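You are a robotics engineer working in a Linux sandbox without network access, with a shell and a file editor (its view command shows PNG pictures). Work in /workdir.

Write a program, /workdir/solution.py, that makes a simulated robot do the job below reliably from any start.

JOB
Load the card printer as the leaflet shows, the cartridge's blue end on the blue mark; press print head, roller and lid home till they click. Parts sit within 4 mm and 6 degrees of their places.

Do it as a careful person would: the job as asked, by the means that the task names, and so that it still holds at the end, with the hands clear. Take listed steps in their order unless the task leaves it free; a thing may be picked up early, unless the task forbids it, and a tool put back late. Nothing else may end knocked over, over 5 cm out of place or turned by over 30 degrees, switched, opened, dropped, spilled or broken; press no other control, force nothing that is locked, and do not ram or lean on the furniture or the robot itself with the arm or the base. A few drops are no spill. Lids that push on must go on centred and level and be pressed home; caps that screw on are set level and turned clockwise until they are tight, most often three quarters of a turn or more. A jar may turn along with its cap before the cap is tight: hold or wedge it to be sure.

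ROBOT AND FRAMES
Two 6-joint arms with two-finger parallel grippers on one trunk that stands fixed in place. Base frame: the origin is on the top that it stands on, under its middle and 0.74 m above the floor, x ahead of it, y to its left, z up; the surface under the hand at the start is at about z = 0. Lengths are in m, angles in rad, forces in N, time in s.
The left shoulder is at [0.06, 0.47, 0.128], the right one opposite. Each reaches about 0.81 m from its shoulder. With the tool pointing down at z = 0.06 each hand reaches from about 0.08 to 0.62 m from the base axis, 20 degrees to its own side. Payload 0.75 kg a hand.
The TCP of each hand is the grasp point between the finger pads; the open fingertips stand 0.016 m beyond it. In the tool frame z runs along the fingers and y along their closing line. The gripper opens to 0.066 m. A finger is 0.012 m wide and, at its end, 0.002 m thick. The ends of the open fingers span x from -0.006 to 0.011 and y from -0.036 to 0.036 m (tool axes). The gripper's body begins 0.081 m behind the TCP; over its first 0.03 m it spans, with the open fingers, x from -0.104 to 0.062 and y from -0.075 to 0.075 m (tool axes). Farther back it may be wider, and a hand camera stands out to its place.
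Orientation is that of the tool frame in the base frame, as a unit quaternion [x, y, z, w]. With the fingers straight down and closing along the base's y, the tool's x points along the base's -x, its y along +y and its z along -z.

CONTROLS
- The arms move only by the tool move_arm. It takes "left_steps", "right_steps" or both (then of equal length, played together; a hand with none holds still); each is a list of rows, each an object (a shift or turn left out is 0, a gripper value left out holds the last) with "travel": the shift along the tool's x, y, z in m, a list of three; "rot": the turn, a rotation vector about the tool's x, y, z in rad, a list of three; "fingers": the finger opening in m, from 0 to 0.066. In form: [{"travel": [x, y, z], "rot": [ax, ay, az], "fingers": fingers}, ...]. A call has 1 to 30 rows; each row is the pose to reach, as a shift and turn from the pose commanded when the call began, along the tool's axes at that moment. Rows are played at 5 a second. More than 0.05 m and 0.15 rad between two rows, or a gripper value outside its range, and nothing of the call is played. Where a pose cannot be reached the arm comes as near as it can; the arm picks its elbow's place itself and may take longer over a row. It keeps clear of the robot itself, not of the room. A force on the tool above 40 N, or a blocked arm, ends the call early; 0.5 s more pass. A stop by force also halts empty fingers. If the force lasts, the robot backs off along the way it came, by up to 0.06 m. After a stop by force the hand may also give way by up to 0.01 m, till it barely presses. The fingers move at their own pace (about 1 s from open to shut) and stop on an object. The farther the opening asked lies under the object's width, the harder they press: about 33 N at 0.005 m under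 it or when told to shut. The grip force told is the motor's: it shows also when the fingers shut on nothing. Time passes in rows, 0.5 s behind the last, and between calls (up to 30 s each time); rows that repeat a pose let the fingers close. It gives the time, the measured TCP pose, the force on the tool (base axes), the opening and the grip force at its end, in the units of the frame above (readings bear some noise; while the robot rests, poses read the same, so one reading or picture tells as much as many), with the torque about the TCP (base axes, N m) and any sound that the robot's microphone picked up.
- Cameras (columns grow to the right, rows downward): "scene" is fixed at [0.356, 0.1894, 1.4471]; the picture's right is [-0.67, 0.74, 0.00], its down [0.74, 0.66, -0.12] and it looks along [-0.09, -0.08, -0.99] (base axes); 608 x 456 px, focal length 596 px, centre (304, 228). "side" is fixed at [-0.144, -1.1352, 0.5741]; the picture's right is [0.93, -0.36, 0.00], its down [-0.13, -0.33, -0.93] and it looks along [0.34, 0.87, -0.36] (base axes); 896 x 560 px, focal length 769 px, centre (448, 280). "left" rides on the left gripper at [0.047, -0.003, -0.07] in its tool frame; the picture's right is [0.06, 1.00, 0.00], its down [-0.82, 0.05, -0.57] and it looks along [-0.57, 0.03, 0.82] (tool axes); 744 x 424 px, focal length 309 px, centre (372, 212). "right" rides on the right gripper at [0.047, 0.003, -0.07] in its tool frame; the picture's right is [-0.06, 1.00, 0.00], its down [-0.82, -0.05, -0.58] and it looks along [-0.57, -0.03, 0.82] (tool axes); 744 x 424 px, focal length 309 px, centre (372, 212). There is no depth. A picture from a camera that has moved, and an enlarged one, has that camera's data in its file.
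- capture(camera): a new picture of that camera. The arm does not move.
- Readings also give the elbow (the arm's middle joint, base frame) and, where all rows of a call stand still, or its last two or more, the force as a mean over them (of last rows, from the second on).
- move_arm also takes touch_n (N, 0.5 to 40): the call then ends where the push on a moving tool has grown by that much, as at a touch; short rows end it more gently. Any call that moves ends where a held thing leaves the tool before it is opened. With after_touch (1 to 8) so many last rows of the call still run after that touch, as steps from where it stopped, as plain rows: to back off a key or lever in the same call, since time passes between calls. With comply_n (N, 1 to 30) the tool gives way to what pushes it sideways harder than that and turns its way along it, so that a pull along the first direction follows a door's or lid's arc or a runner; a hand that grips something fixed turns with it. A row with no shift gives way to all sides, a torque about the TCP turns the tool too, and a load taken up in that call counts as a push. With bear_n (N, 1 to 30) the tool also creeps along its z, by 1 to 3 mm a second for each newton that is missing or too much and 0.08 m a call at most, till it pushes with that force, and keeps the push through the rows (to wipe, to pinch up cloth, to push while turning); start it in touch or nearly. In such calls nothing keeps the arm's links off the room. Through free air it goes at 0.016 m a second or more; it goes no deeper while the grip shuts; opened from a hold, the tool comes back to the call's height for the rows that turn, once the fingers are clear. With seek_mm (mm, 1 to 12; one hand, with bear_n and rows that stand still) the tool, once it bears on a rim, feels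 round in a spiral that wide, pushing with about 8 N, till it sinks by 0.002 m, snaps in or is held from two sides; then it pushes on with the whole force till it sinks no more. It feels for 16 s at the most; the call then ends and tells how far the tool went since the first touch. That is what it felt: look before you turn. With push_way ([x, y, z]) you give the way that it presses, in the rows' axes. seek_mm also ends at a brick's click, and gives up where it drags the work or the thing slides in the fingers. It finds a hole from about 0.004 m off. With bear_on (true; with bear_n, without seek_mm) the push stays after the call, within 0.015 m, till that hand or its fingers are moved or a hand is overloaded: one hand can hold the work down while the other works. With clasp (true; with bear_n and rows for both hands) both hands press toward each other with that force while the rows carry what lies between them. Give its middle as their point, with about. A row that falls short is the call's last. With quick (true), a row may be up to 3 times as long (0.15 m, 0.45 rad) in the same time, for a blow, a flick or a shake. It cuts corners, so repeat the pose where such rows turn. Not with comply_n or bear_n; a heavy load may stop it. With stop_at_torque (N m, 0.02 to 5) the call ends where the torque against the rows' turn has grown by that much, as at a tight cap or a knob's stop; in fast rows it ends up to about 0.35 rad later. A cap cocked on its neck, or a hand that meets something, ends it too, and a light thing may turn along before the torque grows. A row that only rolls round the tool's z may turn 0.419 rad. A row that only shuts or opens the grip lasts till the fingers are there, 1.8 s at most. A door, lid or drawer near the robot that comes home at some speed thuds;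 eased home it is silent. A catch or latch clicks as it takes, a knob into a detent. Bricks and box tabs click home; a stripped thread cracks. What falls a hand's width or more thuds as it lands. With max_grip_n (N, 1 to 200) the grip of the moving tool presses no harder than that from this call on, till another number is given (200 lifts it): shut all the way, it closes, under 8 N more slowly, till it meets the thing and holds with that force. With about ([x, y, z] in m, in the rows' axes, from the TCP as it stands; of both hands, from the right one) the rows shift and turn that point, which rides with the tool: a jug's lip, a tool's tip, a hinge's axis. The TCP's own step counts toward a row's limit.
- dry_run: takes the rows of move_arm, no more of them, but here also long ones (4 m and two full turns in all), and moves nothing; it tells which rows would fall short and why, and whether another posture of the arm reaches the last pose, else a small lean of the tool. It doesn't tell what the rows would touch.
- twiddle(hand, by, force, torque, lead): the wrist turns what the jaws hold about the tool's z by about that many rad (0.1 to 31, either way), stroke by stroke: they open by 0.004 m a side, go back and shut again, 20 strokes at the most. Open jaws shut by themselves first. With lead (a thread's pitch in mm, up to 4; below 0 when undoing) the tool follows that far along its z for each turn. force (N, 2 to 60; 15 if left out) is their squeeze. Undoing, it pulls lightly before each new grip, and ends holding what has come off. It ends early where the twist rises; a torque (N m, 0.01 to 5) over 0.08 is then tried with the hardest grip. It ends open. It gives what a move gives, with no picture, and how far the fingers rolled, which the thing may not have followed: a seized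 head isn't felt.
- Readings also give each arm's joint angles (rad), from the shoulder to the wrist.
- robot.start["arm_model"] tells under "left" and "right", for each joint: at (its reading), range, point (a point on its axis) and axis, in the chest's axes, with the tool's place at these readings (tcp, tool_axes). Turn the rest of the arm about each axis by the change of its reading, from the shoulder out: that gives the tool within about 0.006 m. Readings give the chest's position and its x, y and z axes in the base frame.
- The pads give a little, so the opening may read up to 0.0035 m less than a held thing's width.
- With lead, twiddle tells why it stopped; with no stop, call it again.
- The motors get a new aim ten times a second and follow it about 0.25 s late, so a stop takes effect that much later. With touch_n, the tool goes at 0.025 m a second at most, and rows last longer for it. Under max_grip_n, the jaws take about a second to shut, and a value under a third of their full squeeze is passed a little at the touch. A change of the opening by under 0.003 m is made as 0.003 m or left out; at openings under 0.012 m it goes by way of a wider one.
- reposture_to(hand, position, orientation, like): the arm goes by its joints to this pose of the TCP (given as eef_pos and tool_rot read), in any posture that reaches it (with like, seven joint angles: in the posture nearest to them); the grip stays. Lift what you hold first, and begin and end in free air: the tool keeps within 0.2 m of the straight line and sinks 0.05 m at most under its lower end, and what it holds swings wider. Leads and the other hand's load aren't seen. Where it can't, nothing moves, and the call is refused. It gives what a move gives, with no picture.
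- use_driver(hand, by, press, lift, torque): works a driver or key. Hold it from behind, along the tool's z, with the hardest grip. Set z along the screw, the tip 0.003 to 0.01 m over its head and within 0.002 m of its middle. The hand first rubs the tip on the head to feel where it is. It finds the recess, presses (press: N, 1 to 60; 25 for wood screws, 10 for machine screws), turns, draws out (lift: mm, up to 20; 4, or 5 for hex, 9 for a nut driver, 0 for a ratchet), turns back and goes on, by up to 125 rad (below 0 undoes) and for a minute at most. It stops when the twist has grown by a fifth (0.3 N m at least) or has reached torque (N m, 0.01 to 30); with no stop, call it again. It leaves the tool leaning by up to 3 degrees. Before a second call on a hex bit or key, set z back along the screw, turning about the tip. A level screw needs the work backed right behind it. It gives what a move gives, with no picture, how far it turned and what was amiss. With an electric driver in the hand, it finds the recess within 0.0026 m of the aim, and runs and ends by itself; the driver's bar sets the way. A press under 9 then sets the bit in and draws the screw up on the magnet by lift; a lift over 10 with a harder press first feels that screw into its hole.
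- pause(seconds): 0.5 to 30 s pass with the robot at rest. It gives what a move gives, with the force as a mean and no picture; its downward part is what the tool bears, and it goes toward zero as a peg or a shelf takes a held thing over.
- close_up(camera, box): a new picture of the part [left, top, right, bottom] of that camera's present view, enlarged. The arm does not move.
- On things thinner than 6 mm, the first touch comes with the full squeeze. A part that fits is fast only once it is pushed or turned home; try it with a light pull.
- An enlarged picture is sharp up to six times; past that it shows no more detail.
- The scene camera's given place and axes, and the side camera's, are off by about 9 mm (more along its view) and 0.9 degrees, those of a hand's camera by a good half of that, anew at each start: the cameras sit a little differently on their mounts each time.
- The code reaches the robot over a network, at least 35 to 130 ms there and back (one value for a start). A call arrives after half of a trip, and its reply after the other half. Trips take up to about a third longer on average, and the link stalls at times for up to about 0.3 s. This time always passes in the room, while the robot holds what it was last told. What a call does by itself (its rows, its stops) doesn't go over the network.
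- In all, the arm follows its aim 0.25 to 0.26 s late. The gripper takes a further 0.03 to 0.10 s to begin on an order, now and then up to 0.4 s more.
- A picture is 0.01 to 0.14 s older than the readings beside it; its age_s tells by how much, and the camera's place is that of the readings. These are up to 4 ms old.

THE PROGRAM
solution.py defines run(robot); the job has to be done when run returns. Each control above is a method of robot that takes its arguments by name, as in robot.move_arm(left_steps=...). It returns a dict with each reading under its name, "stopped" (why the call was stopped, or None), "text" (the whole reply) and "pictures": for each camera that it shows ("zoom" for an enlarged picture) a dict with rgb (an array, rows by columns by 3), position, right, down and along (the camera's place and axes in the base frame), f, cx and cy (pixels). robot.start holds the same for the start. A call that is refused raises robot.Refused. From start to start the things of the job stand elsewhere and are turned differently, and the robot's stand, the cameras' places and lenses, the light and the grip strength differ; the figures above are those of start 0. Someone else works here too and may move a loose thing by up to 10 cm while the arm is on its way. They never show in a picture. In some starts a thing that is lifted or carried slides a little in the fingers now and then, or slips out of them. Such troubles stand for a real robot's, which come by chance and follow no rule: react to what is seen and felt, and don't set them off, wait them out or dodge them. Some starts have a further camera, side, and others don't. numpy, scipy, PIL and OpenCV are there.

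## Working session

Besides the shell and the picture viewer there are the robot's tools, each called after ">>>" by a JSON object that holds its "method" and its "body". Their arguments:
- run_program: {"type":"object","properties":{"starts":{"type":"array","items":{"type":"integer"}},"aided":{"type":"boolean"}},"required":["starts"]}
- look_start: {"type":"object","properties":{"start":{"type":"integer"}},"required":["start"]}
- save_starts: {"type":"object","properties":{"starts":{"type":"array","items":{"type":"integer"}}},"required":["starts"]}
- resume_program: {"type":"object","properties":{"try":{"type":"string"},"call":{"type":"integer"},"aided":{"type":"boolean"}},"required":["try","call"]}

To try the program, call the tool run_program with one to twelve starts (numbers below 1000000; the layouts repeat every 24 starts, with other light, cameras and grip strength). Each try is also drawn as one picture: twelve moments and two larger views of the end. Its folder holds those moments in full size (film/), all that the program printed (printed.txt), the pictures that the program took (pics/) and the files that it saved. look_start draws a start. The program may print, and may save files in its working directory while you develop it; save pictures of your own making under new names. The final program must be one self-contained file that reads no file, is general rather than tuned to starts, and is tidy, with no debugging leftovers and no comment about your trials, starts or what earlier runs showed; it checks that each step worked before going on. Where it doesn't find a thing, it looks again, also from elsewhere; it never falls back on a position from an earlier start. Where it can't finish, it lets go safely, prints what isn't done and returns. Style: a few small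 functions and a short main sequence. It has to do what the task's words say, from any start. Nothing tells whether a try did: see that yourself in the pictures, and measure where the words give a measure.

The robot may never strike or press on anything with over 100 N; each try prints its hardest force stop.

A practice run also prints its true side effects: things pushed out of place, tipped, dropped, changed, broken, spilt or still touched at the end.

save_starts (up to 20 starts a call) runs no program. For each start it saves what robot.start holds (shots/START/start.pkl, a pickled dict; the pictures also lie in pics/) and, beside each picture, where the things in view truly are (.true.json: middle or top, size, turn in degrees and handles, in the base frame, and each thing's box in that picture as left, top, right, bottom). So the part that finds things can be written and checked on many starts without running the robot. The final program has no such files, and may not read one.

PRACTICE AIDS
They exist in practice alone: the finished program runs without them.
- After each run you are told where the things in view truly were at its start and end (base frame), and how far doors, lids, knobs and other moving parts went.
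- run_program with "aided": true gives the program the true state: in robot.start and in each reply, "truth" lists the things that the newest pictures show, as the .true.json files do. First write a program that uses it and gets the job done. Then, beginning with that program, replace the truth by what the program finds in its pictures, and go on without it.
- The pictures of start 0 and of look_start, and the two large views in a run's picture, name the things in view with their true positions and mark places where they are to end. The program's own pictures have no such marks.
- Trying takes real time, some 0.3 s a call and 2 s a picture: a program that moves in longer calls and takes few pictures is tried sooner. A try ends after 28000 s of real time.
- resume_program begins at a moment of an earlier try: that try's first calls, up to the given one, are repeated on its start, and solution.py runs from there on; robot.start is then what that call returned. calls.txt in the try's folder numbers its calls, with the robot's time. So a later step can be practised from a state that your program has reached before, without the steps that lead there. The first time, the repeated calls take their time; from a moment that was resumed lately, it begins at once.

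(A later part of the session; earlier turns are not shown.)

```bash
cd /workdir && sed -n 420,875p core.py
```

```text
        self.smooth = cv2.GaussianBlur(rgb.astype(np.float32), (0, 0), 0.7)
        self.tone, self.smaller = np.sqrt(self.smooth / 255 + 0.02), {}

    def colours(self):
        """For each colour, a map of how well the pixels agree with it; the table's colour sets the white balance."""
        smooth, table = self.smooth, self.table
        gains = np.array([0.87, 1, 0.89]) * table[1] / table
        glare = (smooth.max(2) > 232) & (smooth.min(2) > np.clip(1.2 * table[2], 195, 235))
        r, g, b = np.log(np.where(glare[..., None], 255, smooth * gains) + 10).transpose(2, 0, 1)
        cues = (r - g, g - b, (r + g + b) / 3 - np.log(0.92 * table[1] + 10))
        colours = np.ones((BEHIND + 1,) + g.shape, np.float32)
        for layer, bounds in zip(colours, COLOURS.values()):
            for cue, (low, high), soft in zip(cues, bounds, (0.07, 0.07, 0.25)):
                layer *= np.clip(0.7 + np.minimum(cue - low, high - cue) / soft, 0, 1)
        return colours

    def afresh(self, table):
        """This view without its large maps, which are made again for that table colour when they are needed."""
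        return View(self.camera, self.rgb, self.f, self.centre, self.up, table, self.free)

    def grid(self, step):
        h, w = self.free.shape
        return np.mgrid[step // 2:w:step, step // 2:h:step].T.astype(float)

    def ground(self, uv, pose):
        """Where the rays through these pixels meet the table's plane, if the camera is at that pose."""
        rays = self.rays(uv) @ pose[:3, :3].T
        return pose[:3, 3] - rays * pose[2, 3] / rays[:, 2:].clip(None, -0.01)

    def pixels(self, points):
        return self.centre + self.f * points[..., :2] / np.maximum(points[..., 2:], 1e-3)

    def rays(self, uv):
        return np.concatenate([(uv - self.centre) / self.f, np.ones_like(uv[..., :1])], -1)

    def at(self, uv):
        h, w = self.free.shape
        return np.round(uv[..., 1]).astype(int).clip(0, h - 1), np.round(uv[..., 0]).astype(int).clip(0, w - 1)

    def shows(self, uv, hidden_too=False):
        inside = (uv > 2).all(-1) & (uv < np.array(self.free.shape[::-1]) - 3).all(-1)
        return inside & (hidden_too | (self.free[self.at(uv)] > 0))

    def blank(self, points, grow=3):
        """Mark the outline of these points (camera frame) as hidden."""
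        ahead, behind = points[points[:, 2] > 0.005], points[points[:, 2] <= 0.005]
        if len(ahead) == 0:
            return
        cuts = [a + (b - a) * (a[2] - 0.005) / (a[2] - b[2]) for a in ahead for b in behind]
        hull = cv2.convexHull(self.pixels(np.array([*ahead, *cuts])).clip(-30000, 30000).astype(np.int32))
        cv2.fillConvexPoly(self.free, hull, 0)
        cv2.polylines(self.free, [hull], True, 0, 2 * grow)

    def shrunk(self, k):
        """This view at 1/k of its size, with a map of edges for each of eight directions."""
        if k not in self.smaller:
            h, w = np.array(self.free.shape) // k
            rgb, free = (cv2.resize(a[:h * k, :w * k], (w, h), interpolation=cv2.INTER_AREA)
                         for a in (self.rgb, self.free))
            small = View(self.camera, rgb, self.f / k, (self.centre + 0.5) / k - 0.5, self.up, self.table, free)
            gx, gy = cv2.Sobel(small.tone, -1, 1, 0) / 4, cv2.Sobel(small.tone, -1, 0, 1) / 4
            slopes = [norm(gx * np.cos(a) + gy * np.sin(a), axis=2) for a in np.arange(8) * np.pi / 8]
            clear = [(slopes[i] - slopes[i - 4] - 0.01).clip(0).astype(np.float32) for i in range(8)]
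            small.edges = [cv2.GaussianBlur(cv2.dilate(g / (g + 0.04), np.ones((3, 3))), (0, 0), 0.8) for g in clear]
            self.smaller[k] = small
        return self.smaller[k]


def crowding(uv, normal, pitch):
    """How many edge points fall on the same piece of the picture as each one, as those of a wall seen edge on do."""
    du, dv = uv[:, :1] - uv[:, 0], uv[:, 1:] - uv[:, 1]
    return ((abs(du * normal[:, :1] + dv * normal[:, 1:]) < 1.5) & (np.hypot(du, dv) < 1.5 + pitch / 2)).sum(1)


def seen_edges(shape, view, M, others=(), whole=False):
    """The shape's edge points that show at pose M (camera frame): points, pixels, normals, weights."""
    eye = inv(M)[:3, 3]
    points, sharp, along, weight = shape.outline(eye)
    ahead = apply(M, points)
    uv = view.pixels(ahead)
    k = np.flatnonzero((weight > 0) & (ahead[:, 2] > 0.02) & (whole | view.shows(uv)))
    k = k[shape.cast(eye, sharp[k], -0.25 * MM)[0] > 1]
    for other, B in others:
        k = k[other.cast(inv(B)[:3, 3], apply(inv(B), ahead[k]), MM)[0] > 1]
    step = unit(view.pixels(apply(M, points[k] + along[k] * MM)) - uv[k])
    normal = step[:, ::-1] * [-1, 1]
    crowd = crowding(uv[k], normal, shape.pitch * MM * view.f / ahead[k, 2:]) if shape.thin else 1
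    return points[k], uv[k], normal, weight[k] / crowd


def shown(shape, view, M, others):
    """The share of a shape's edges that the view should show if it is at M."""
    if not view.shows(view.pixels(apply(M, shape.edges[::5, :3])), True).any():
        return 0.
    return seen_edges(shape, view, M, others)[3].sum() / (seen_edges(shape, view, M, (), True)[3].sum() + 1)


def tints_at(shape, view, M, uv, grow=0.):
    """The colours due at these pixels; a steep white face takes on the colour of what is around it."""
    _, tints, axes = shape.cast(inv(M)[:3, 3], apply(inv(M), view.rays(uv)), grow)
    return np.where((tints == TINT['white']) & (abs(view.up @ M[:3, :3])[axes] < 0.4), ANY, tints)


def edge_candidates(shape, view, M, uv, normal, reach):
    """Across each edge point: the offsets (pixels) of the likeliest edges in the picture, and how likely they are."""
    steps = np.arange(-reach - 2, reach + 3)
    line = uv[:, None] + steps[:, None] * normal[:, None]
    beside = normal[:, None, ::-1] * [2, -2]
    tone = sum(cv2.remap(view.tone, (line + k * beside).astype(np.float32), None, cv2.INTER_LINEAR,
                         borderMode=cv2.BORDER_REPLICATE) for k in (-1, 0, 1)) / 3
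    slope = norm(tone[:, 2:] - tone[:, :-2], axis=2)
    before, here, after = slope[:, :-2], slope[:, 1:-1], slope[:, 2:]
    peak = (here >= before) & (here > after)
    offsets = steps[2:-2] + peak * 0.5 * (after - before) / np.maximum(2 * here - before - after, 1e-6)
    a, b = (tints_at(shape, view, M, uv + k * normal)[:, None] for k in (-2, 2))
    rows, columns = view.at(line)
    like_a, like_b = view.colours[a, rows, columns], view.colours[b, rows, columns]
    side_a = np.where((a >= ANY) & (b < ANY), 1 - 0.8 * like_b[:, :-4], like_a[:, :-4])
    side_b = np.where((b >= ANY) & (a < ANY), 1 - 0.8 * like_a[:, 4:], like_b[:, 4:])
    likely = peak * ((here - 0.012) / (here + 0.03)).clip(0) * (0.35 + 0.65 * side_a) * (0.35 + 0.65 * side_b)
    best = np.argsort(-likely, axis=1)[:, :5]
    return np.take_along_axis(offsets, best, 1), np.take_along_axis(likely, best, 1), np.where(a == b, 0.5, 1)[:, 0]


def fit(shape, view, M, prior, doubt, others, reaches):
    """Lay the shape's edges on the picture's, from pose M (camera frame); `doubt` is the covariance of the prior pose.

    Gives the pose, a score and the information that the picture holds on the pose.
    """
    stiff, random = inv(doubt), np.random.default_rng(0)
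    for reach in reaches:
        points, uv, normal, weight = seen_edges(shape, view, M, others)
        if len(points) < 12:
            return M, 0., 0 * stiff
        offsets, likely, worth = edge_candidates(shape, view, M, uv, normal, reach)
        weight = weight * worth
        ahead = apply(M, points)
        push = np.c_[normal, -(normal * ahead[:, :2]).sum(1) / ahead[:, 2]] * view.f / ahead[:, 2:] @ M[:3, :3]
        J, away = np.c_[push, np.cross(points, push)], untwist(inv(prior) @ M)
        weight *= min(1, 60 / weight.sum())
        spread = np.linalg.cholesky(inv(J.T @ J / len(J) * 6 / (0.45 * reach) ** 2 + stiff))
        x = random.normal(size=(40 if reach > 3 else 1, 6)) @ spread.T
        x[0] = 0
        for blur in np.r_[np.geomspace(max(0.25 * reach, 0.8), 0.8, 7), 0.8]:
            match = likely * np.exp(-0.5 * ((offsets - (x @ J.T)[..., None]) / blur) ** 2)
            share = weight[:, None] * match / (match.sum(2, keepdims=True) + 0.15) / blur ** 2
            H = (J.T * share.sum(2)[:, None]) @ J + stiff
            x = np.linalg.solve(H, ((share * offsets).sum(2) @ J - stiff @ away)[..., None])[..., 0]
        best = np.argmax(0.5 * np.log(match.sum(2) + 0.15) @ weight - 0.5 * ((x + away) @ stiff * (x + away)).sum(1))
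        M = M @ twist(x[best])
    return M, match[best].max(1) @ weight / weight.sum(), H[best] - stiff


def apparent_size(shape, view, M):
    return min(norm(np.diff(shape.bounds(), axis=0)) * view.f / norm(apply(M, shape.bounds().mean(0))), 500)


def slide(shape, view, M, radius, others=(), behind='table'):
    """Slide the shape's picture at pose M by up to `radius` (m at its distance): the best score and pixel shift."""
    k = max(1, int(apparent_size(shape, view, M) / 70))
    small = view.shrunk(k)
    r = int(min(radius * small.f / max(apply(M, shape.bounds().mean(0))[2], 0.05), 60)) + 1
    _, uv, normal, weight = seen_edges(shape, small, M, others, True)
    near = np.flatnonzero((uv > -r).all(1) & (uv < np.array(small.free.shape[::-1]) + r).all(1))
    uv, normal, weight = (a[near[::1 + len(near) // 300]] for a in (uv, normal, weight))
    if len(uv) < 12:
        return -1., np.zeros(2)
    spots = np.vstack([uv + s * normal for s in (-2.5, 2.5)] + [uv[::2] + s * normal[::2] for s in (-7, 7)])
    tints = tints_at(shape, small, M, spots)
    tints[tints == BEHIND] = TINT[behind]
    bins = np.round(np.arctan2(normal[:, 1], normal[:, 0]) / np.pi * 8).astype(int) % 8
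    layers = [(small.edges[b], uv[bins == b], weight[bins == b] / weight.sum(), 0.3) for b in set(bins)]
    groups = set(tints) - {ANY}
    layers += [(small.colours[t], spots[tints == t], np.full((tints == t).sum(), 1 / (tints == t).sum() / len(groups)),
                0.5 if t == TINT[behind] else 0.25) for t in groups]
    low = np.floor(spots.min(0)).astype(int) - r - 1
    extent = tuple(int(v) for v in np.ceil(spots.max(0)).astype(int) + r + 2 - low)
    window = np.float32([[1, 0, -low[0]], [0, 1, -low[1]]])
    free = cv2.warpAffine(small.free, window, extent) > 0
    total = 0
    for layer, where, share, unseen in layers:
        layer = np.where(free, cv2.warpAffine(layer, window, extent), np.float32(unseen))
        for (u, v), s in zip(np.round(where).astype(int) - low - r, share.astype(np.float32)):
            total = total + s * layer[v:v + 2 * r + 1, u:u + 2 * r + 1]
    v, u = np.unravel_index(total.argmax(), total.shape)
    return total[v, u] / 2, k * np.array([u - r, v - r], float)


def nudged(shape, view, M, doubt, by):
    """The likeliest pose whose picture lies `by` pixels from that of pose M."""
    middle = shape.bounds().mean(0)
    goal = view.pixels(apply(M, middle)) + by
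    for _ in range(2):
        here = view.pixels(apply(M, middle))
        J = np.array([view.pixels(apply(M @ twist(x), middle)) - here for x in np.eye(6) * 1e-5]).T * 1e5
        M = M @ twist(doubt @ J.T @ np.linalg.solve(J @ doubt @ J.T + np.eye(2), goal - here))
    return M


def guesses_around(shape, M, doubt):
    """Poses near M, so spread that one of them looks like the true one but for a shift across the picture."""
    middle, steps = shift(*shape.bounds().mean(0)), np.zeros((4, 6))
    doubt, ahead = adjoint(inv(middle)) @ doubt @ adjoint(inv(middle)).T, (M @ middle)[:3, 3]
    steps[0, :3], steps[1:, 3:] = ahead @ M[:3, :3] / (0.08 * ahead @ ahead), np.eye(3) / (6 * DEG)
    variances, axes = np.linalg.eigh(steps @ doubt @ steps.T)
    grid = itertools.product(*(np.arange(-n, n + 1) for n in (1.5 * np.sqrt(variances)).astype(int)))
    return [M @ middle @ twist(doubt @ steps.T @ axes @ (k / variances)) @ inv(middle)
            for k in grid if np.square(k) @ (1 / variances) < 2.3]


def overlap(shape, view, M, seen, tints=range(BEHIND)):
    """A function that tells how well the shape's faces of these colours, at a pose near M, cover the map `seen`."""
    outline = view.pixels(apply(M, shape.edges[:, :3])).clip(0, view.free.shape[::-1])
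    step = apparent_size(shape, view, M) / 90
    uv = np.mgrid[tuple(slice(a - 40, b + 40, step) for a, b in zip(outline.min(0), outline.max(0)))].T
    uv = (uv + np.random.default_rng(0).uniform(0, step, uv.shape)).reshape(-1, 2)
    uv = uv[view.shows(uv)]
    seen = seen[view.at(uv)]

    def share(M):
        due = np.isin(tints_at(shape, view, M, uv, -0.4 * MM), tints)
        return seen @ due / (np.maximum(seen, due).sum() + 20)
    return share


def search(shape, view, guesses, doubt, others=(), behind='table', bonus=lambda M: 0):
    """The best match near any of the guessed poses (camera frame): its score, pose and information."""
    lever = adjoint(shift(*-shape.bounds().mean(0)))[:3]
    radius = 2 * np.sqrt(np.linalg.eigvalsh(lever @ doubt @ lever.T)[-1])
    slid = [(*slide(shape, view, M, radius, others, behind), M) for M in guesses]
    found = []
    for _, by, M in sorted(slid, key=lambda item: -item[0] - bonus(item[2]))[:3 + len(slid) // 40]:
        reach = int(np.clip(apparent_size(shape, view, M) / 18, 4, 14))
        start = nudged(shape, view, M, doubt, by)
        M, edges, information = fit(shape, view, start, M, doubt, others, (reach, reach, 4, 3))
        found.append((0.5 * edges + 0.5 * slide(shape, view, M, 0, others, behind)[0], M, information))
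    return max(found, key=lambda item: item[0] + bonus(item[1]))


# ---------------------------------------------------------------- where everything is

class Belief:
    """A Kalman filter over a tree of frames: the things, the cameras, and the errors of the arms' readings."""

    SLACK, BLUR = spreads(0.7, 0.15), spreads(0.4, 0.2)

    def __init__(self):
        self.parent, self.local, self.slot, self.readings, self.offsets = {}, {}, {}, {}, {}
        self.P = np.zeros((0, 0))

    def put(self, name, parent, local, sigma):
        """Set a frame anew in its parent; `sigma` holds its doubt in the parent's axes."""
        if name not in self.slot:
            self.slot[name], self.P = slice(len(self.P), len(self.P) + 6), np.pad(self.P, (0, 6))
        k, axes = self.slot[name], np.kron(np.eye(2), local[:3, :3])
        self.parent[name], self.local[name] = parent, local
        self.P[k], self.P[:, k] = 0, 0
        self.P[k, k] = axes.T @ np.diag(np.square(sigma)) @ axes

    def loosen(self, name, sigma, pivot=EYE):
        """Allow for a frame having moved by about `sigma`, in the axes of a pivot that is given in its own."""
        self.P[self.slot[name], self.slot[name]] += adjoint(pivot) * np.square(sigma) @ adjoint(pivot).T

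    def add_arm(self, hand, q, camera):
        self.put(hand + ' base', None, EYE, spreads((5, 4, 2), 0.2))
        self.put(hand + ' joints', None, EYE, [0.018, 0.008, 0.01, 0.045, 0.025, 0.035])
        self.put(hand, hand + ' base', EYE, self.SLACK)
        self.put(hand + ' camera', hand, inv(tool_pose(SIDE[hand], q)) @ camera, np.zeros(6))
        self.loosen(hand + ' camera', spreads((3.5, 3.5, 7), 0.5))
        self.readings[hand], self.offsets[hand] = q, np.zeros(6)

    def read(self, hand, q):
        """Take new joint readings; what was known of the hand's slack fades with the way gone."""
        kept, k = np.exp(-norm(q - self.readings[hand]) / 0.6), self.slot[hand]
        self.readings[hand], self.local[hand] = q, twist(kept * untwist(self.local[hand]))
        self.P[k] *= kept
        self.P[:, k] *= kept
        self.P[k, k] += np.diag((1 - kept ** 2) * self.SLACK ** 2)

    def angles(self, hand):
        return self.readings[hand] + self.offsets[hand]

    def locate(self, name):
        """A frame's pose in the base frame, and how the errors shift and turn it there."""
        if name is None:
            return EYE, np.zeros((6, len(self.P)))
        T, G = self.locate(self.parent[name])
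        if name in SIDE:
            q = self.angles(name)
            G[:, self.slot[name + ' joints']] = adjoint(T) @ jacobian(SIDE[name], q)
            T = T @ tool_pose(SIDE[name], q)
        T = T @ self.local[name]
        G[:, self.slot[name]] = adjoint(T)
        return T, G

    def pose(self, name):
        return self.locate(name)[0]

    def relate(self, name, frame):
        """A frame's pose in another, and how the errors move it there, in its own axes."""
        (T, G), (C, F) = self.locate(name), self.locate(frame)
        return inv(C) @ T, adjoint(inv(T)) @ (G - F)

    def expect(self, name, frame):
        M, J = self.relate(name, frame)
        return M, J @ self.P @ J.T

    def learn(self, name, camera, M, information, blur=1, limit=30):
        """Take in a pose that a camera saw, unless it is too unlikely."""
        expected, J = self.relate(name, camera)
        news = untwist(inv(expected) @ M)
        blur = np.diag((blur * self.BLUR) ** 2 + (0.05 * np.repeat([norm(news[:3]), norm(news[3:])], 3)) ** 2)
        W = information @ inv(np.eye(6) + (blur + J @ self.P @ J.T) @ information)
        self.surprise = news @ W @ news
        if self.surprise > limit:
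            return False
        gain = self.P @ J.T @ W
        self.P = self.P - gain @ J @ self.P
        self.P, change = (self.P + self.P.T) / 2, gain @ news
        for frame, k in self.slot.items():
            self.local[frame] = self.local[frame] @ twist(change[k])
        for hand in SIDE:
            self.offsets[hand] = self.offsets[hand] + change[self.slot[hand + ' joints']]
        return True

    def posture(self, hand, T):
        """The joint readings at which the tool is truly at T."""
        T = inv(self.local[hand + ' base']) @ T @ inv(self.local[hand])
        return joint_angles(SIDE[hand], T) - self.offsets[hand]

    def tool(self, hand, q):
        return self.local[hand + ' base'] @ tool_pose(SIDE[hand], q + self.offsets[hand]) @ self.local[hand]


# ---------------------------------------------------------------- moving a soft arm

class Trouble(Exception):
    """A step did not work, and can be tried again; `blame` is how much that speaks against the grasp."""

    def __init__(self, what, blame=1.):
        super().__init__(what)
        self.blame = blame


class Hopeless(Exception):
    """The job cannot go on."""


YIELD = 1 / np.array([72, 255, 235, 65, 72, 12])
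FRICTION = MM * np.array([4.5, 11, 7, 2, 1.5, 5.5])
OPEN, SLIP = 0.066, 0.15


def read_posture(reply, hand):
    T = shift(*reply[hand + '_eef_pos'])
    T[:3, :3] = Rotation.from_quat(reply[hand + '_tool_rot']).as_matrix()
    return joint_angles(SIDE[hand], T)


def strides(side, a, b, step):
    """Postures from a (left out) to b, at most `step` apart in the tool's place and three times that in rad."""
    for n in itertools.count(1):
        postures = np.linspace(a, b, n + 1)
        poses = [tool_pose(side, q) for q in postures]
        if max(norm(untwist(inv(A) @ B) / [1, 1, 1, 3, 3, 3]) for A, B in zip(poses, poses[1:])) < step:
            return list(postures[1:])


class Arm:
    """Commands joint postures ahead of sag and friction, and learns what its commands still miss by."""

    def __init__(self, robot, belief, hand):
        self.robot, self.belief, self.hand, self.side = robot, belief, hand, SIDE[hand]
        self.q = self.goal = read_posture(robot.start, hand)
        self.width, self.clicked, self.grasp, self.hold = robot.start[hand + '_width'], False, None, None
        self.way, self.doubt, self.bumps = np.zeros(6), 9., 0
        self.aim = self.order(self.q, 0)

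    def order(self, q, push):
        """The command that holds posture q while the pads push down with `push` newtons."""
        tool, J = tool_pose(self.side, q), jacobian(self.side, q)
        loads = ((apply(tool, np.array([-0.01, 0, -0.16])), 9.5), ((tool @ PAD)[:3, 3], -push))
        torque = sum(J.T @ np.r_[0, 0, up, np.cross(point, [0, 0, up])] for point, up in loads)
        return q + FRICTION * self.way + YIELD * torque

    def follow(self, postures, push=0., free=True, **options):
        """Go through the postures; `free` says that nothing is touched at the end."""
        orders, start = [self.aim], self.q
        for q, force in zip(postures, np.ones(len(postures)) * push):
            self.way = np.where(abs(q - self.goal) > 0.5 * MM, np.sign(q - self.goal), self.way)
            self.goal = q
            orders += strides(self.side, orders[-1], self.order(q, force), 0.032)
        for i in range(1, len(orders), 26):
            if self.play(orders[i:i + 26], **options):
                self.goal, self.way, self.doubt = self.q, np.zeros(6), 9.
                self.aim = self.order(self.q, 0)
                why = f'the {self.hand} arm was stopped: {self.reply["stopped"]}'
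                if 'left the tool' in why:
                    raise Trouble(why, SLIP)
                self.bumps += free
                raise Trouble(why) if self.bumps < 6 else Hopeless(why)
        self.doubt += 0.5 + 2 * norm(self.q - start)
        if free:
            self.doubt /= 1 + self.doubt
            self.aim = self.aim + self.doubt * (self.order(self.q, 0) - self.aim)

    def play(self, orders, fingers=None, **options):
        back = inv(tool_pose(self.side, self.aim))
        steps = [untwist(back @ tool_pose(self.side, q)) for q in orders]
        rows = [{'travel': list(x[:3]), 'rot': list(x[3:])} | ({} if fingers is None else {'fingers': fingers})
                for x in steps]
        self.reply = self.robot.move_arm(**{self.hand + '_steps': rows}, **options)
        self.aim, self.q = orders[-1], read_posture(self.reply, self.hand)
        self.width = self.reply[self.hand + '_width']
        self.clicked |= bool(re.search('heard:.*(snap|click)', self.reply['text']))
        self.belief.read(self.hand, self.q)
        return self.reply['stopped']

    def grip(self, opening, **options):
        before = np.inf
        while abs(self.width - opening) > 1.5 * MM and abs(self.width - before) > 0.3 * MM:
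            before = self.width
            self.play([self.aim] * 3, fingers=opening, **options)

    def line(self, T, step=0.015, **options):
        """Take the tool straight to T."""
        A = self.belief.tool(self.hand, self.goal)
        n = 1 + int(norm(gap(A, T) / [1, 1, 1, 3, 3, 3]) / step)
        self.follow([self.belief.posture(self.hand, between(A, T, min(i / n, 1))) for i in range(1, n + 2)], **options)

    def settle(self, T, tolerance, start, tries=6):
        """Come from `start` to T with all joints on the move, again and again till the tool rests close enough."""
        way, shares = unit(gap(start, T)[:3]), ((1, 1), (1, 1), (0.8, 0.5), (0.6, 0), (0.3, 0), (0, 0), (0, 0))
        for _ in range(tries):
            goal = self.belief.posture(self.hand, T)
            back = self.belief.posture(self.hand, start) - goal
            run_up = np.where(back < 0, -1, 1) * (0.012 - abs(back)).clip(0)
            self.follow([goal + a * back + b * run_up for a, b in shares])
            miss = gap(self.belief.tool(self.hand, self.q), T)[:3]
            if norm(miss * [1, 1, 0.5]) < tolerance or miss @ way > 5 * MM:
                break

    def holds(self, thickness):
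        return abs(self.width + 0.8 * MM - thickness) < min(3 * MM, 0.45 * thickness)


# ---------------------------------------------------------------- looking

POOR, GOOD, CLEAR, SURE = 0.3, 0.4, 0.68, {name: 0.5 for name in SHAPES} | {'printer': 0.43, 'leaflet': 0.64}
RESTING, FALLEN, HELD = spreads((20, 20, 0.2), (0.1, 0.1, 8)), spreads(7, 8), spreads((1.2, 0.4, 1.5), (0.6, 1.3, 0.6))


def camera_pose(picture):
    T = shift(*picture['position'])
    T[:3, :3] = Rotation.from_matrix(np.transpose([picture[k] for k in ('right', 'down', 'along')])).as_matrix()
```

```bash
cd /workdir && sed -n 875,1240p core.py
```

```text
    T[:3, :3] = Rotation.from_matrix(np.transpose([picture[k] for k in ('right', 'down', 'along')])).as_matrix()
    return T


def box_corners(shape):
    return corners(*shape.bounds().T / MM)


def on_table(T):
    return T[2, 3] < 0.05


def nearest_rest(name, T):
    rests = [(rest @ turn(2, a), rarity) for rest, rarity in RESTS[name] for a in (0, np.pi)]
    return max(rests, key=lambda item: item[0][2, :3] @ T[2, :3])


def rested(name, T):
    """Pose T after the thing has come to rest on the table, in its nearest way."""
    rest = nearest_rest(name, T)[0]
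    R = T @ inv(rest)
    return shift(*T[:2, 3]) @ turn(2, np.arctan2(R[1, 0] - R[0, 1], R[0, 0] + R[1, 1])) @ rest


def rarity_of(name, T):
    rest, rarity = nearest_rest(name, T)
    return rarity if rest[2, :3] @ T[2, :3] > np.cos(7 * DEG) else LEANING


def covariance(T, sigma):
    """A pose's doubt in its own axes, from its spreads in the base's."""
    axes = np.kron(np.eye(2), T[:3, :3])
    return axes.T * sigma ** 2 @ axes


def level_grid(x, y, z=0.):
    return np.stack(np.meshgrid(x, y, [z]), -1)[:, :, 0]


def table_top(view, pose):
    """The lowest and the highest x and y of the table's top, from a view from above; the wall behind is less green."""
    x, y = np.arange(-0.3, 0.9, 0.004), np.arange(-0.8, 0.8, 0.004)
    uv = view.pixels(apply(inv(pose), level_grid(x, y)))
    red, green, blue = cv2.split(cv2.blur(view.smooth[view.at(uv)], (3, 3)) + 1)
    bare, greenness = view.shows(uv) & (view.colours[TINT['table']][view.at(uv)] > 0.5), green ** 2 / (red * blue)
    bare &= (x < 0.55) | (greenness > 0.96 * np.median(greenness[bare]))
    bare, shows = cv2.medianBlur(np.uint8(bare), 5), view.shows(uv)
    x, y = x[bare.sum(0) > 0.25 * shows.sum(0)], y[bare.sum(1) > 0.3 * shows.sum(1)]
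    return np.array([[x.min(initial=-0.04), y.min(initial=-0.5)], [x.max(initial=0.6), y.max(initial=0.5)]])


class Witness:
    """A view in which a lost thing is looked for. A dropped part may lie in any way, and on other things."""

    def __init__(self, cell, name, view):
        self.name, self.shape, self.view, self.dropped = name, SHAPES.get(name), view, name in cell.dropped
        self.pose, self.hiders = cell.belief.pose(view.camera), cell.hiders(name, view)
        self.back, self.obstacles = inv(self.pose), obstacles_but(cell, name, *cell.lost)
        self.cell, self.top = cell, cell.top

    def strange(self):
        """A map of where the view shows neither the table, nor a known thing, nor what was there from the first."""
        view, grid = self.view, self.view.grid(3)
        uv = grid.reshape(-1, 2)
        usual = view.colours[TINT['table']][view.at(uv)]
        for (shape, M), grow in itertools.product(self.hiders + [(ROOM, self.back)], (0, 4 * MM)):
            tints = tints_at(shape, view, M, uv, grow)
            due = view.colours[(tints, *view.at(uv))] if self.dropped and shape is not SHAPES['leaflet'] else 1
            usual = np.maximum(usual, due * (tints != BEHIND))
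        ground = view.ground(uv, self.pose)
        beyond = (ground[:, :2] != ground[:, :2].clip(*self.top)).any(1)
        usual = np.max([usual, beyond, self.cell.clutter_at(ground)], 0)
        return cv2.resize(np.float32(1 - usual.reshape(grid.shape[:2])), view.free.shape[::-1])

    def spots(self):
        """Points in line with the places where the view has most of the thing's key colour."""
        view, size = self.view, self.shape.bounds()[1]
        if self.name not in SEATS:
            return [np.array([x, y, size[2] / 2]) for x in (0.35, 0.55) for y in (-0.12, 0.12)]
        grid = level_grid(*(np.arange(*ends, 0.003) for ends in self.top.T), size[2] / 2)
        uv = view.pixels(apply(self.back, grid))
        amount = self.strange * view.colours[KEY_TINTS[self.name]].max(0).clip(0.3 * self.dropped)
        amount = cv2.GaussianBlur(amount[view.at(uv)] * view.shows(uv), (0, 0), size[0] / 0.006)
        peaks = np.argwhere((amount == cv2.dilate(amount, np.ones((15, 15)))) & (amount > 0.1))
        return [grid[i, j] for i, j in sorted(peaks, key=lambda p: -amount[tuple(p)])[:3]]

    def footholds(self, spot):
        """Where the thing may stand if its middle is in line with this spot."""
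        eye, half = self.pose[:3, 3], np.array([0, 0, self.shape.bounds()[1, 2] / 2])
        heights = np.arange(0, 0.15 if self.dropped else MM, 3 * MM)[:, None]
        feet = eye + (spot - eye) * (heights + half[2] - eye[2]) / (spot[2] - eye[2]) - half
        free = distances(self.obstacles, feet) > 0
        return feet[np.r_[True, free[1:] & ~free[:-1]]]

    def match(self, foot, ways):
        """How well the thing matches at best if it lies in one of these ways near that foothold: score, pose, doubt."""
        name, shape, level = self.name, self.shape, len(ways) == 1 and foot[2] < MM
        far = 400 * shape.bounds()[1, 0] + (16 if self.dropped else 6) if name in SEATS else 70
        doubt = covariance(ways[0], spreads((far, far, 4), (1, 1, 8)) if level else spreads(far, 8))
        angles = range(-30, 31, 10) if name == 'leaflet' else range(0, 360, 10 if level else 20)
        guesses = [self.back @ shift(*foot) @ turn(2, a * DEG) @ centred(name, T) for T in ways for a in angles]
        score, M, _ = search(shape, self.view, guesses, doubt, self.hiders, 'table' if foot[2] < MM else None)
        return score * min(1, 0.3 + shown(shape, self.view, M, self.hiders)), self.pose @ M, doubt

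    def judge(self, T, doubt):
        """A pose's score in this view, the share of the thing that shows, and the pose and its doubt after that."""
        shape, view, M = self.shape, self.view, self.back @ T
        if shown(shape, view, M, self.hiders) < 0.1:
            return 0., 0., T, doubt
        score, M, information = search(shape, view, guesses_around(shape, M, doubt), doubt, self.hiders, None)
        if self.dropped:
            score += 0.3 * (overlap(shape, view, M, self.strange)(M) - 0.6)
        doubt = inv(inv(doubt) + information) + np.diag(spreads(2, 1) ** 2)
        return score, shown(shape, view, M, self.hiders), self.pose @ M, doubt

    def best_pose(self, spot, last, earlier):
        """The thing's likeliest pose near a spot, with its score; `last` holds its last pose if that is near."""
        name, groups = self.name, ways_to_lie(self.name, self.dropped)
        found = [self.match(foot, ways) for foot in self.footholds(spot) for ways in groups]
        found.sort(key=lambda item: rarity_of(name, item[1]) - item[0])
        if not self.dropped:
            return found[0][0] - rarity_of(name, found[0][1]), found[0][1]
        starts = [(T, covariance(T, FALLEN)) for T in last] + [item[1:] for item in found[:12]]
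        judged = [testimony([self] + earlier[-3:], T, doubt) for T, doubt in starts]
        return max(((score - self.cell.oddness(name, T), T) for score, T in judged), key=lambda item: item[0])


def testimony(witnesses, T, doubt):
    """The best pose near T by all these views, and its mean score; a view counts by how much of the thing it shows."""
    scores = []
    for witness in witnesses:
        score, share, T, doubt = witness.judge(T, doubt)
        scores.append((score, share))
    scores, shares = np.transpose(scores)
    return scores @ shares / max(shares.sum(), 0.7) * min(1, shares[0] / 0.25), T


class Cell:
    """The robot, and what it knows of the things around it."""

    def __init__(self, robot):
        self.robot, self.belief, self.lost, self.unsighted = robot, Belief(), set(SHAPES), set(SIDE)
        self.tables = dict.fromkeys(['scene', *SIDE], np.array([136., 148, 122]))
        self.hues, self.mounts, self.clicked = collections.defaultdict(list), {}, set()
        self.belief.put('scene camera', None, camera_pose(robot.start['pictures']['scene']), np.zeros(6))
        self.belief.loosen('scene camera', spreads((7, 7, 14), 0.9))
        for hand in SIDE:
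            self.belief.add_arm(hand, read_posture(robot.start, hand), camera_pose(robot.start['pictures'][hand]))
            self.mounts[hand] = self.belief.local[hand + ' camera']
        self.arms = {hand: Arm(robot, self.belief, hand) for hand in SIDE}
        self.overview = self.picture('scene')
        self.top = table_top(self.overview, self.belief.pose('scene camera'))
        self.clutter, self.dropped, self.lost_at = np.zeros(self.overview.free.shape), {}, {}

    def known(self, *but):
        return [name for name in SHAPES if name in self.belief.slot and name not in but]

    def lose(self, name):
        """Note that a thing is not where it was; a part may then lie in any way, and its witnesses are out of date."""
        self.lost.add(name)
        if name in SEATS:
            self.dropped[name] = []
            self.lost_at.setdefault(name, self.belief.pose(name))

    def oddness(self, name, T):
        """How much speaks against a lost part being at pose T: it seldom lies in a rare way, or gets far."""
        way = norm(gap(self.lost_at.get(name, T), T)[:2])
        return rarity_of(name, T) + 0.4 * np.clip(way - 0.1, 0, 0.2)

    def busy(self):
        return [arm for arm in self.arms.values() if arm.grasp]

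    def load_of(self, hand):
        return next((name for name in self.known() if self.belief.parent[name] == hand), None)

    def note_clutter(self):
        """Remember what else the scene camera shows, so that it is not taken for a part later on."""
        view = self.picture('scene')
        self.clutter = cv2.dilate(Witness(self, None, view).strange * view.free, np.ones((7, 7)))

    def clutter_at(self, points):
        uv = self.overview.pixels(apply(inv(self.belief.pose('scene camera')), points))
        return self.clutter[self.overview.at(uv)] * self.overview.shows(uv, True)

    def picture(self, camera, around=None, radius=0.):
        """A new view with the robot itself blanked out; the scene's can be enlarged around a place."""
        if around is None:
            shot = self.robot.capture(camera=camera)['pictures'][camera]
        else:
            whole, point = self.robot.start['pictures'][camera], apply(inv(self.belief.pose('scene camera')), around)
            size, middle = np.array(whole['rgb'].shape[1::-1]), np.array([whole['cx'], whole['cy']])
            half = size * np.clip(radius * whole['f'] / point[2] / size[1], 1 / 12, 0.45)
            middle = np.clip(middle + whole['f'] * point[:2] / point[2], half, size - half)
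            shot = self.robot.close_up(camera=camera, box=[*middle - half, *middle + half])['pictures']['zoom']
        centre, up = (shot['cx'] - 0.5, shot['cy'] - 0.5), camera_pose(shot)[2, :3]
        view = View(camera + ' camera', shot['rgb'], shot['f'], centre, up, self.tables[camera])
        if camera in SIDE:
            self.belief.read(camera, joint_angles(SIDE[camera], camera_pose(shot) @ inv(self.mounts[camera])))
        if camera in self.unsighted and self.arms[camera].width > 0.06:
            self.sight_fingers(camera, view)
        self.blank_robot(camera, view)
        self.measure_table(camera, view)
        return view.afresh(self.tables[camera])

    def measure_table(self, camera, view):
        """Find the table's colour in this view. Its hue is learnt for each camera where the top should be bare."""
        uv = view.grid(6).reshape(-1, 2)
        pixels, ground = view.smooth[view.at(uv)] + 0.1, view.ground(uv, self.belief.pose(view.camera))
        hues, lit = pixels / pixels[:, 1:2], view.shows(uv) & (pixels[:, 1] > 70) & (pixels[:, 1] < 245)
        bare = lit & (abs(ground[:, :2] - [0.33, 0]) < [0.35, 0.52]).all(1)
        for shape, M in self.hiders(None, view):
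            bare &= tints_at(shape, view, M, uv, 0.01) == BEHIND
        if bare.mean() > 0.1 and (camera == 'scene' or self.known()):
            self.hues[camera].append(np.median(hues[bare], 0))
        if self.hues[camera]:
            alike = lit & (abs(hues / np.median(self.hues[camera], 0) - 1) < 0.05).all(1)
            if alike.mean() > 0.06:
                self.tables[camera] = np.median(pixels[alike], 0)

    def blank_robot(self, camera, view):
        belief = self.belief
        for hand, arm in self.arms.items():
            if hand == camera:
                frame, pieces = hand, finger_pieces(arm.width, FINGER_IN_VIEW)
            else:
                frame, pieces = hand + ' base', arm_pieces(arm.side, belief.angles(hand), arm.width)
            for piece in pieces:
                view.blank(apply(belief.relate(frame, view.camera)[0], piece), int(view.f / 110) + 1)

    def sight_fingers(self, hand, view):
        """Find from the open fingers how the hand's camera truly sits."""
        M, doubt = self.belief.expect(hand, view.camera)
        guesses = [shift(z=depth * MM) @ M for depth in range(-24, 25, 4)]
        score, M, information = search(fingers_shape(self.arms[hand].width), view, guesses, 2 * doubt, behind=None)
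        if score > 0.56 and self.belief.learn(hand, view.camera, M, information):
            self.unsighted.discard(hand)

    def hiders(self, name, view):
        return [(SHAPES[other], self.belief.relate(other, view.camera)[0]) for other in self.known(name, *self.lost)]

    def sight(self, name, view):
        """Look for a thing where it is thought to be, and learn from what is seen."""
        shape, (M, doubt) = SHAPES[name], self.belief.expect(name, view.camera)
        doubt = 3 * doubt + np.diag(spreads(0.7, 0.3) ** 2)
        score, M, information = search(shape, view, guesses_around(shape, M, doubt), doubt, self.hiders(name, view),
                                       'table' if name == 'leaflet' or on_table(self.belief.pose(name)) else None)
        blur = 8 if name == 'leaflet' else 2 if view.camera == 'scene camera' else 1
        enough = SURE[name] if name in self.lost else GOOD if rarity_of(name, self.belief.pose(name)) <= USUAL else POOR
        return score > enough and self.belief.learn(name, view.camera, M, information, blur)

    def hold(self, name, arm, local):
        arm.hold = local
        self.belief.put(name, arm.hand, local, np.zeros(6))
        self.belief.loosen(name, HELD, inv(local) @ PAD)

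    def sight_load(self, name, arm, view):
        """See how a part sits in the fingers; it is taken to have slid or swung only where that fits clearly better."""
        shape, part = SHAPES[name], inv(PAD) @ arm.hold
        pads = self.belief.relate(arm.hand, view.camera)[0] @ PAD
        down = MM * unit((self.belief.pose(arm.hand) @ PAD)[2, :3] * [-1, 0, -1])
        if name in SMALL:
            covers = overlap(shape, view, pads @ part, view.colours[KEY_TINTS[name]].max(0), KEY_TINTS[name])
            mm = np.argmax([covers(pads @ shift(*mm * down) @ part) - 0.02 * (mm > 0) - 0.005 * mm for mm in range(17)])
            return self.hold(name, arm, PAD @ shift(*mm * down) @ part)

        def slip(M):
            return untwist(inv(pads) @ M @ inv(part)) * [1, 0, 1, 0, 1, 0]

        def steadiness(M):
            return -0.01 * abs(slip(M) / spreads(2, 1.1)).sum()

        guesses = [pads @ shift(*mm * down) @ turn(1, degrees * DEG) @ part
                   for mm in range(-8, 17, 4) for degrees in range(-36, 37, 6)]
        doubt = adjoint(inv(part)) * HELD ** 2 @ adjoint(inv(part)).T
        score, M, information = search(shape, view, guesses, doubt, (), None, steadiness)
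        if score > GOOD:
            self.hold(name, arm, PAD @ twist(slip(M) * (norm(slip(M) / HELD) > 2.5)) @ part)
            self.belief.learn(name, view.camera, M, information)

    def taken(self, name, T):
        """Whether another thing already stands where this one would be."""
        middle = apply(T, SHAPES[name].bounds().mean(0))
        return any((np.diff(np.vstack([SHAPES[other].bounds(), apply(inv(self.belief.pose(other)), middle)])[[0, 2, 1]],
                            axis=0) > 0).all() for other in self.known(name, *self.lost))

    def places(self, name, witness):
        """The spots where a lost thing may be, each with the thing's last pose if that is in line with it."""
        if name not in self.known():
            return [(spot, []) for spot in witness.spots()]
        last = self.belief.pose(name)
        middle, spots = apply(last, SHAPES[name].bounds().mean(0)), witness.spots()
        aside = [norm(np.cross(spot - middle, unit(middle - witness.pose[:3, 3]))) for spot in spots]
        places = [(spot, [last] if distance < 0.03 else []) for spot, distance in zip(spots, aside)]
        return places if min(aside, default=1) < 0.01 else places + [(middle, [last])]

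    def finds(self, name, view):
        """A lost thing's best pose at each place where it may be, with the score and the witness of each."""
        witness = Witness(self, name, view)
        for spot, last in self.places(name, witness):
            if view.camera == 'scene camera' and name in SEATS:
                witness = Witness(self, name, self.picture('scene', spot, 0.06 + SHAPES[name].bounds().max()))
            score, T = witness.best_pose(spot, last, self.dropped.get(name))
            witness.view = witness.view.afresh(witness.view.table)
            if witness.dropped or score > SURE[name]:
                yield score, T, witness
            if witness.dropped and score > CLEAR:
                break

    def discover(self, names, view):
        """Look for lost things anywhere in the view; the best match has the first claim on a place."""
        finds = sorted((find for name in names for find in self.finds(name, view)), key=lambda find: -find[0])
        for name, witness in {witness.name: witness for _, _, witness in finds[::-1] if witness.dropped}.items():
            self.dropped[name] = self.dropped[name][-4:] + [witness]
        for score, T, witness in finds:
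            name = witness.name
            if name in self.lost and (score > GOOD if witness.dropped else not self.taken(name, T)):
                if name in self.known():
                    T = min(twins(name, T), key=lambda T: norm(gap(self.belief.pose(name), T)))
                resting = not witness.dropped or near(T, rested(name, T), 10, 7)
                self.belief.put(name, None, *((rested(name, T), RESTING) if resting else (T, FALLEN / 2)))
                self.lost.discard(name)
                if not self.sight(name, witness.view.afresh(witness.view.table)):
                    self.lost.add(name)

    def check_on(self, name, view):
        """Whether a thing is seen where it is thought to be; it is lost if it should show clearly and doesn't."""
        M = self.belief.relate(name, view.camera)[0]
        share, from_above = shown(SHAPES[name], view, M, self.hiders(name, view)), view.up @ unit(M[:3, 3]) < -0.4
        if share > (0.1 if name == 'printer' else 0.25) and self.sight(name, view):
            self.lost.discard(name)
            return True
        covered = name == 'printer' and self.dropped
        if share > 0.7 and from_above and self.belief.parent[name] is None and not covered:
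            self.lose(name)
        return False

    def witness(self, hand, name):
        """A new view of a part, in which only the things around it have been checked on."""
        view = self.picture(hand)
        for other in self.known(name):
            self.check_on(other, view)
        return Witness(self, name, view)

    def look(self, camera, *wanted):
        """Take a picture, check on all things in it and search it for the wanted ones. Gives those that were seen."""
        view, load = self.picture(camera), self.load_of(camera)
        if load:
            self.sight_load(load, self.arms[camera], view)
        astray = self.lost.intersection(wanted, SEATS)
        seen = {name for name in self.known(*astray, *map(self.load_of, SIDE)) if self.check_on(name, view)}
        missing = self.lost.intersection(wanted)
        self.top = table_top(self.overview, self.belief.pose('scene camera'))
        for group in (['printer'], ['leaflet'], SEATS):
            self.discover([name for name in group if name in missing], view)
        return (seen | missing) - self.lost


# ---------------------------------------------------------------- planning

Grasp = collections.namedtuple('Grasp', 'part hand tool thickness opening cost skews')
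Move = collections.namedtuple('Move', 'grasp pick goal last')
Seat = collections.namedtuple('Seat', 'holder pose depth grip clicks')

# The parts in the leaflet's order: what takes each, where, how deep it goes in, the grip it bears, whether it clicks.
SEATS = {
```

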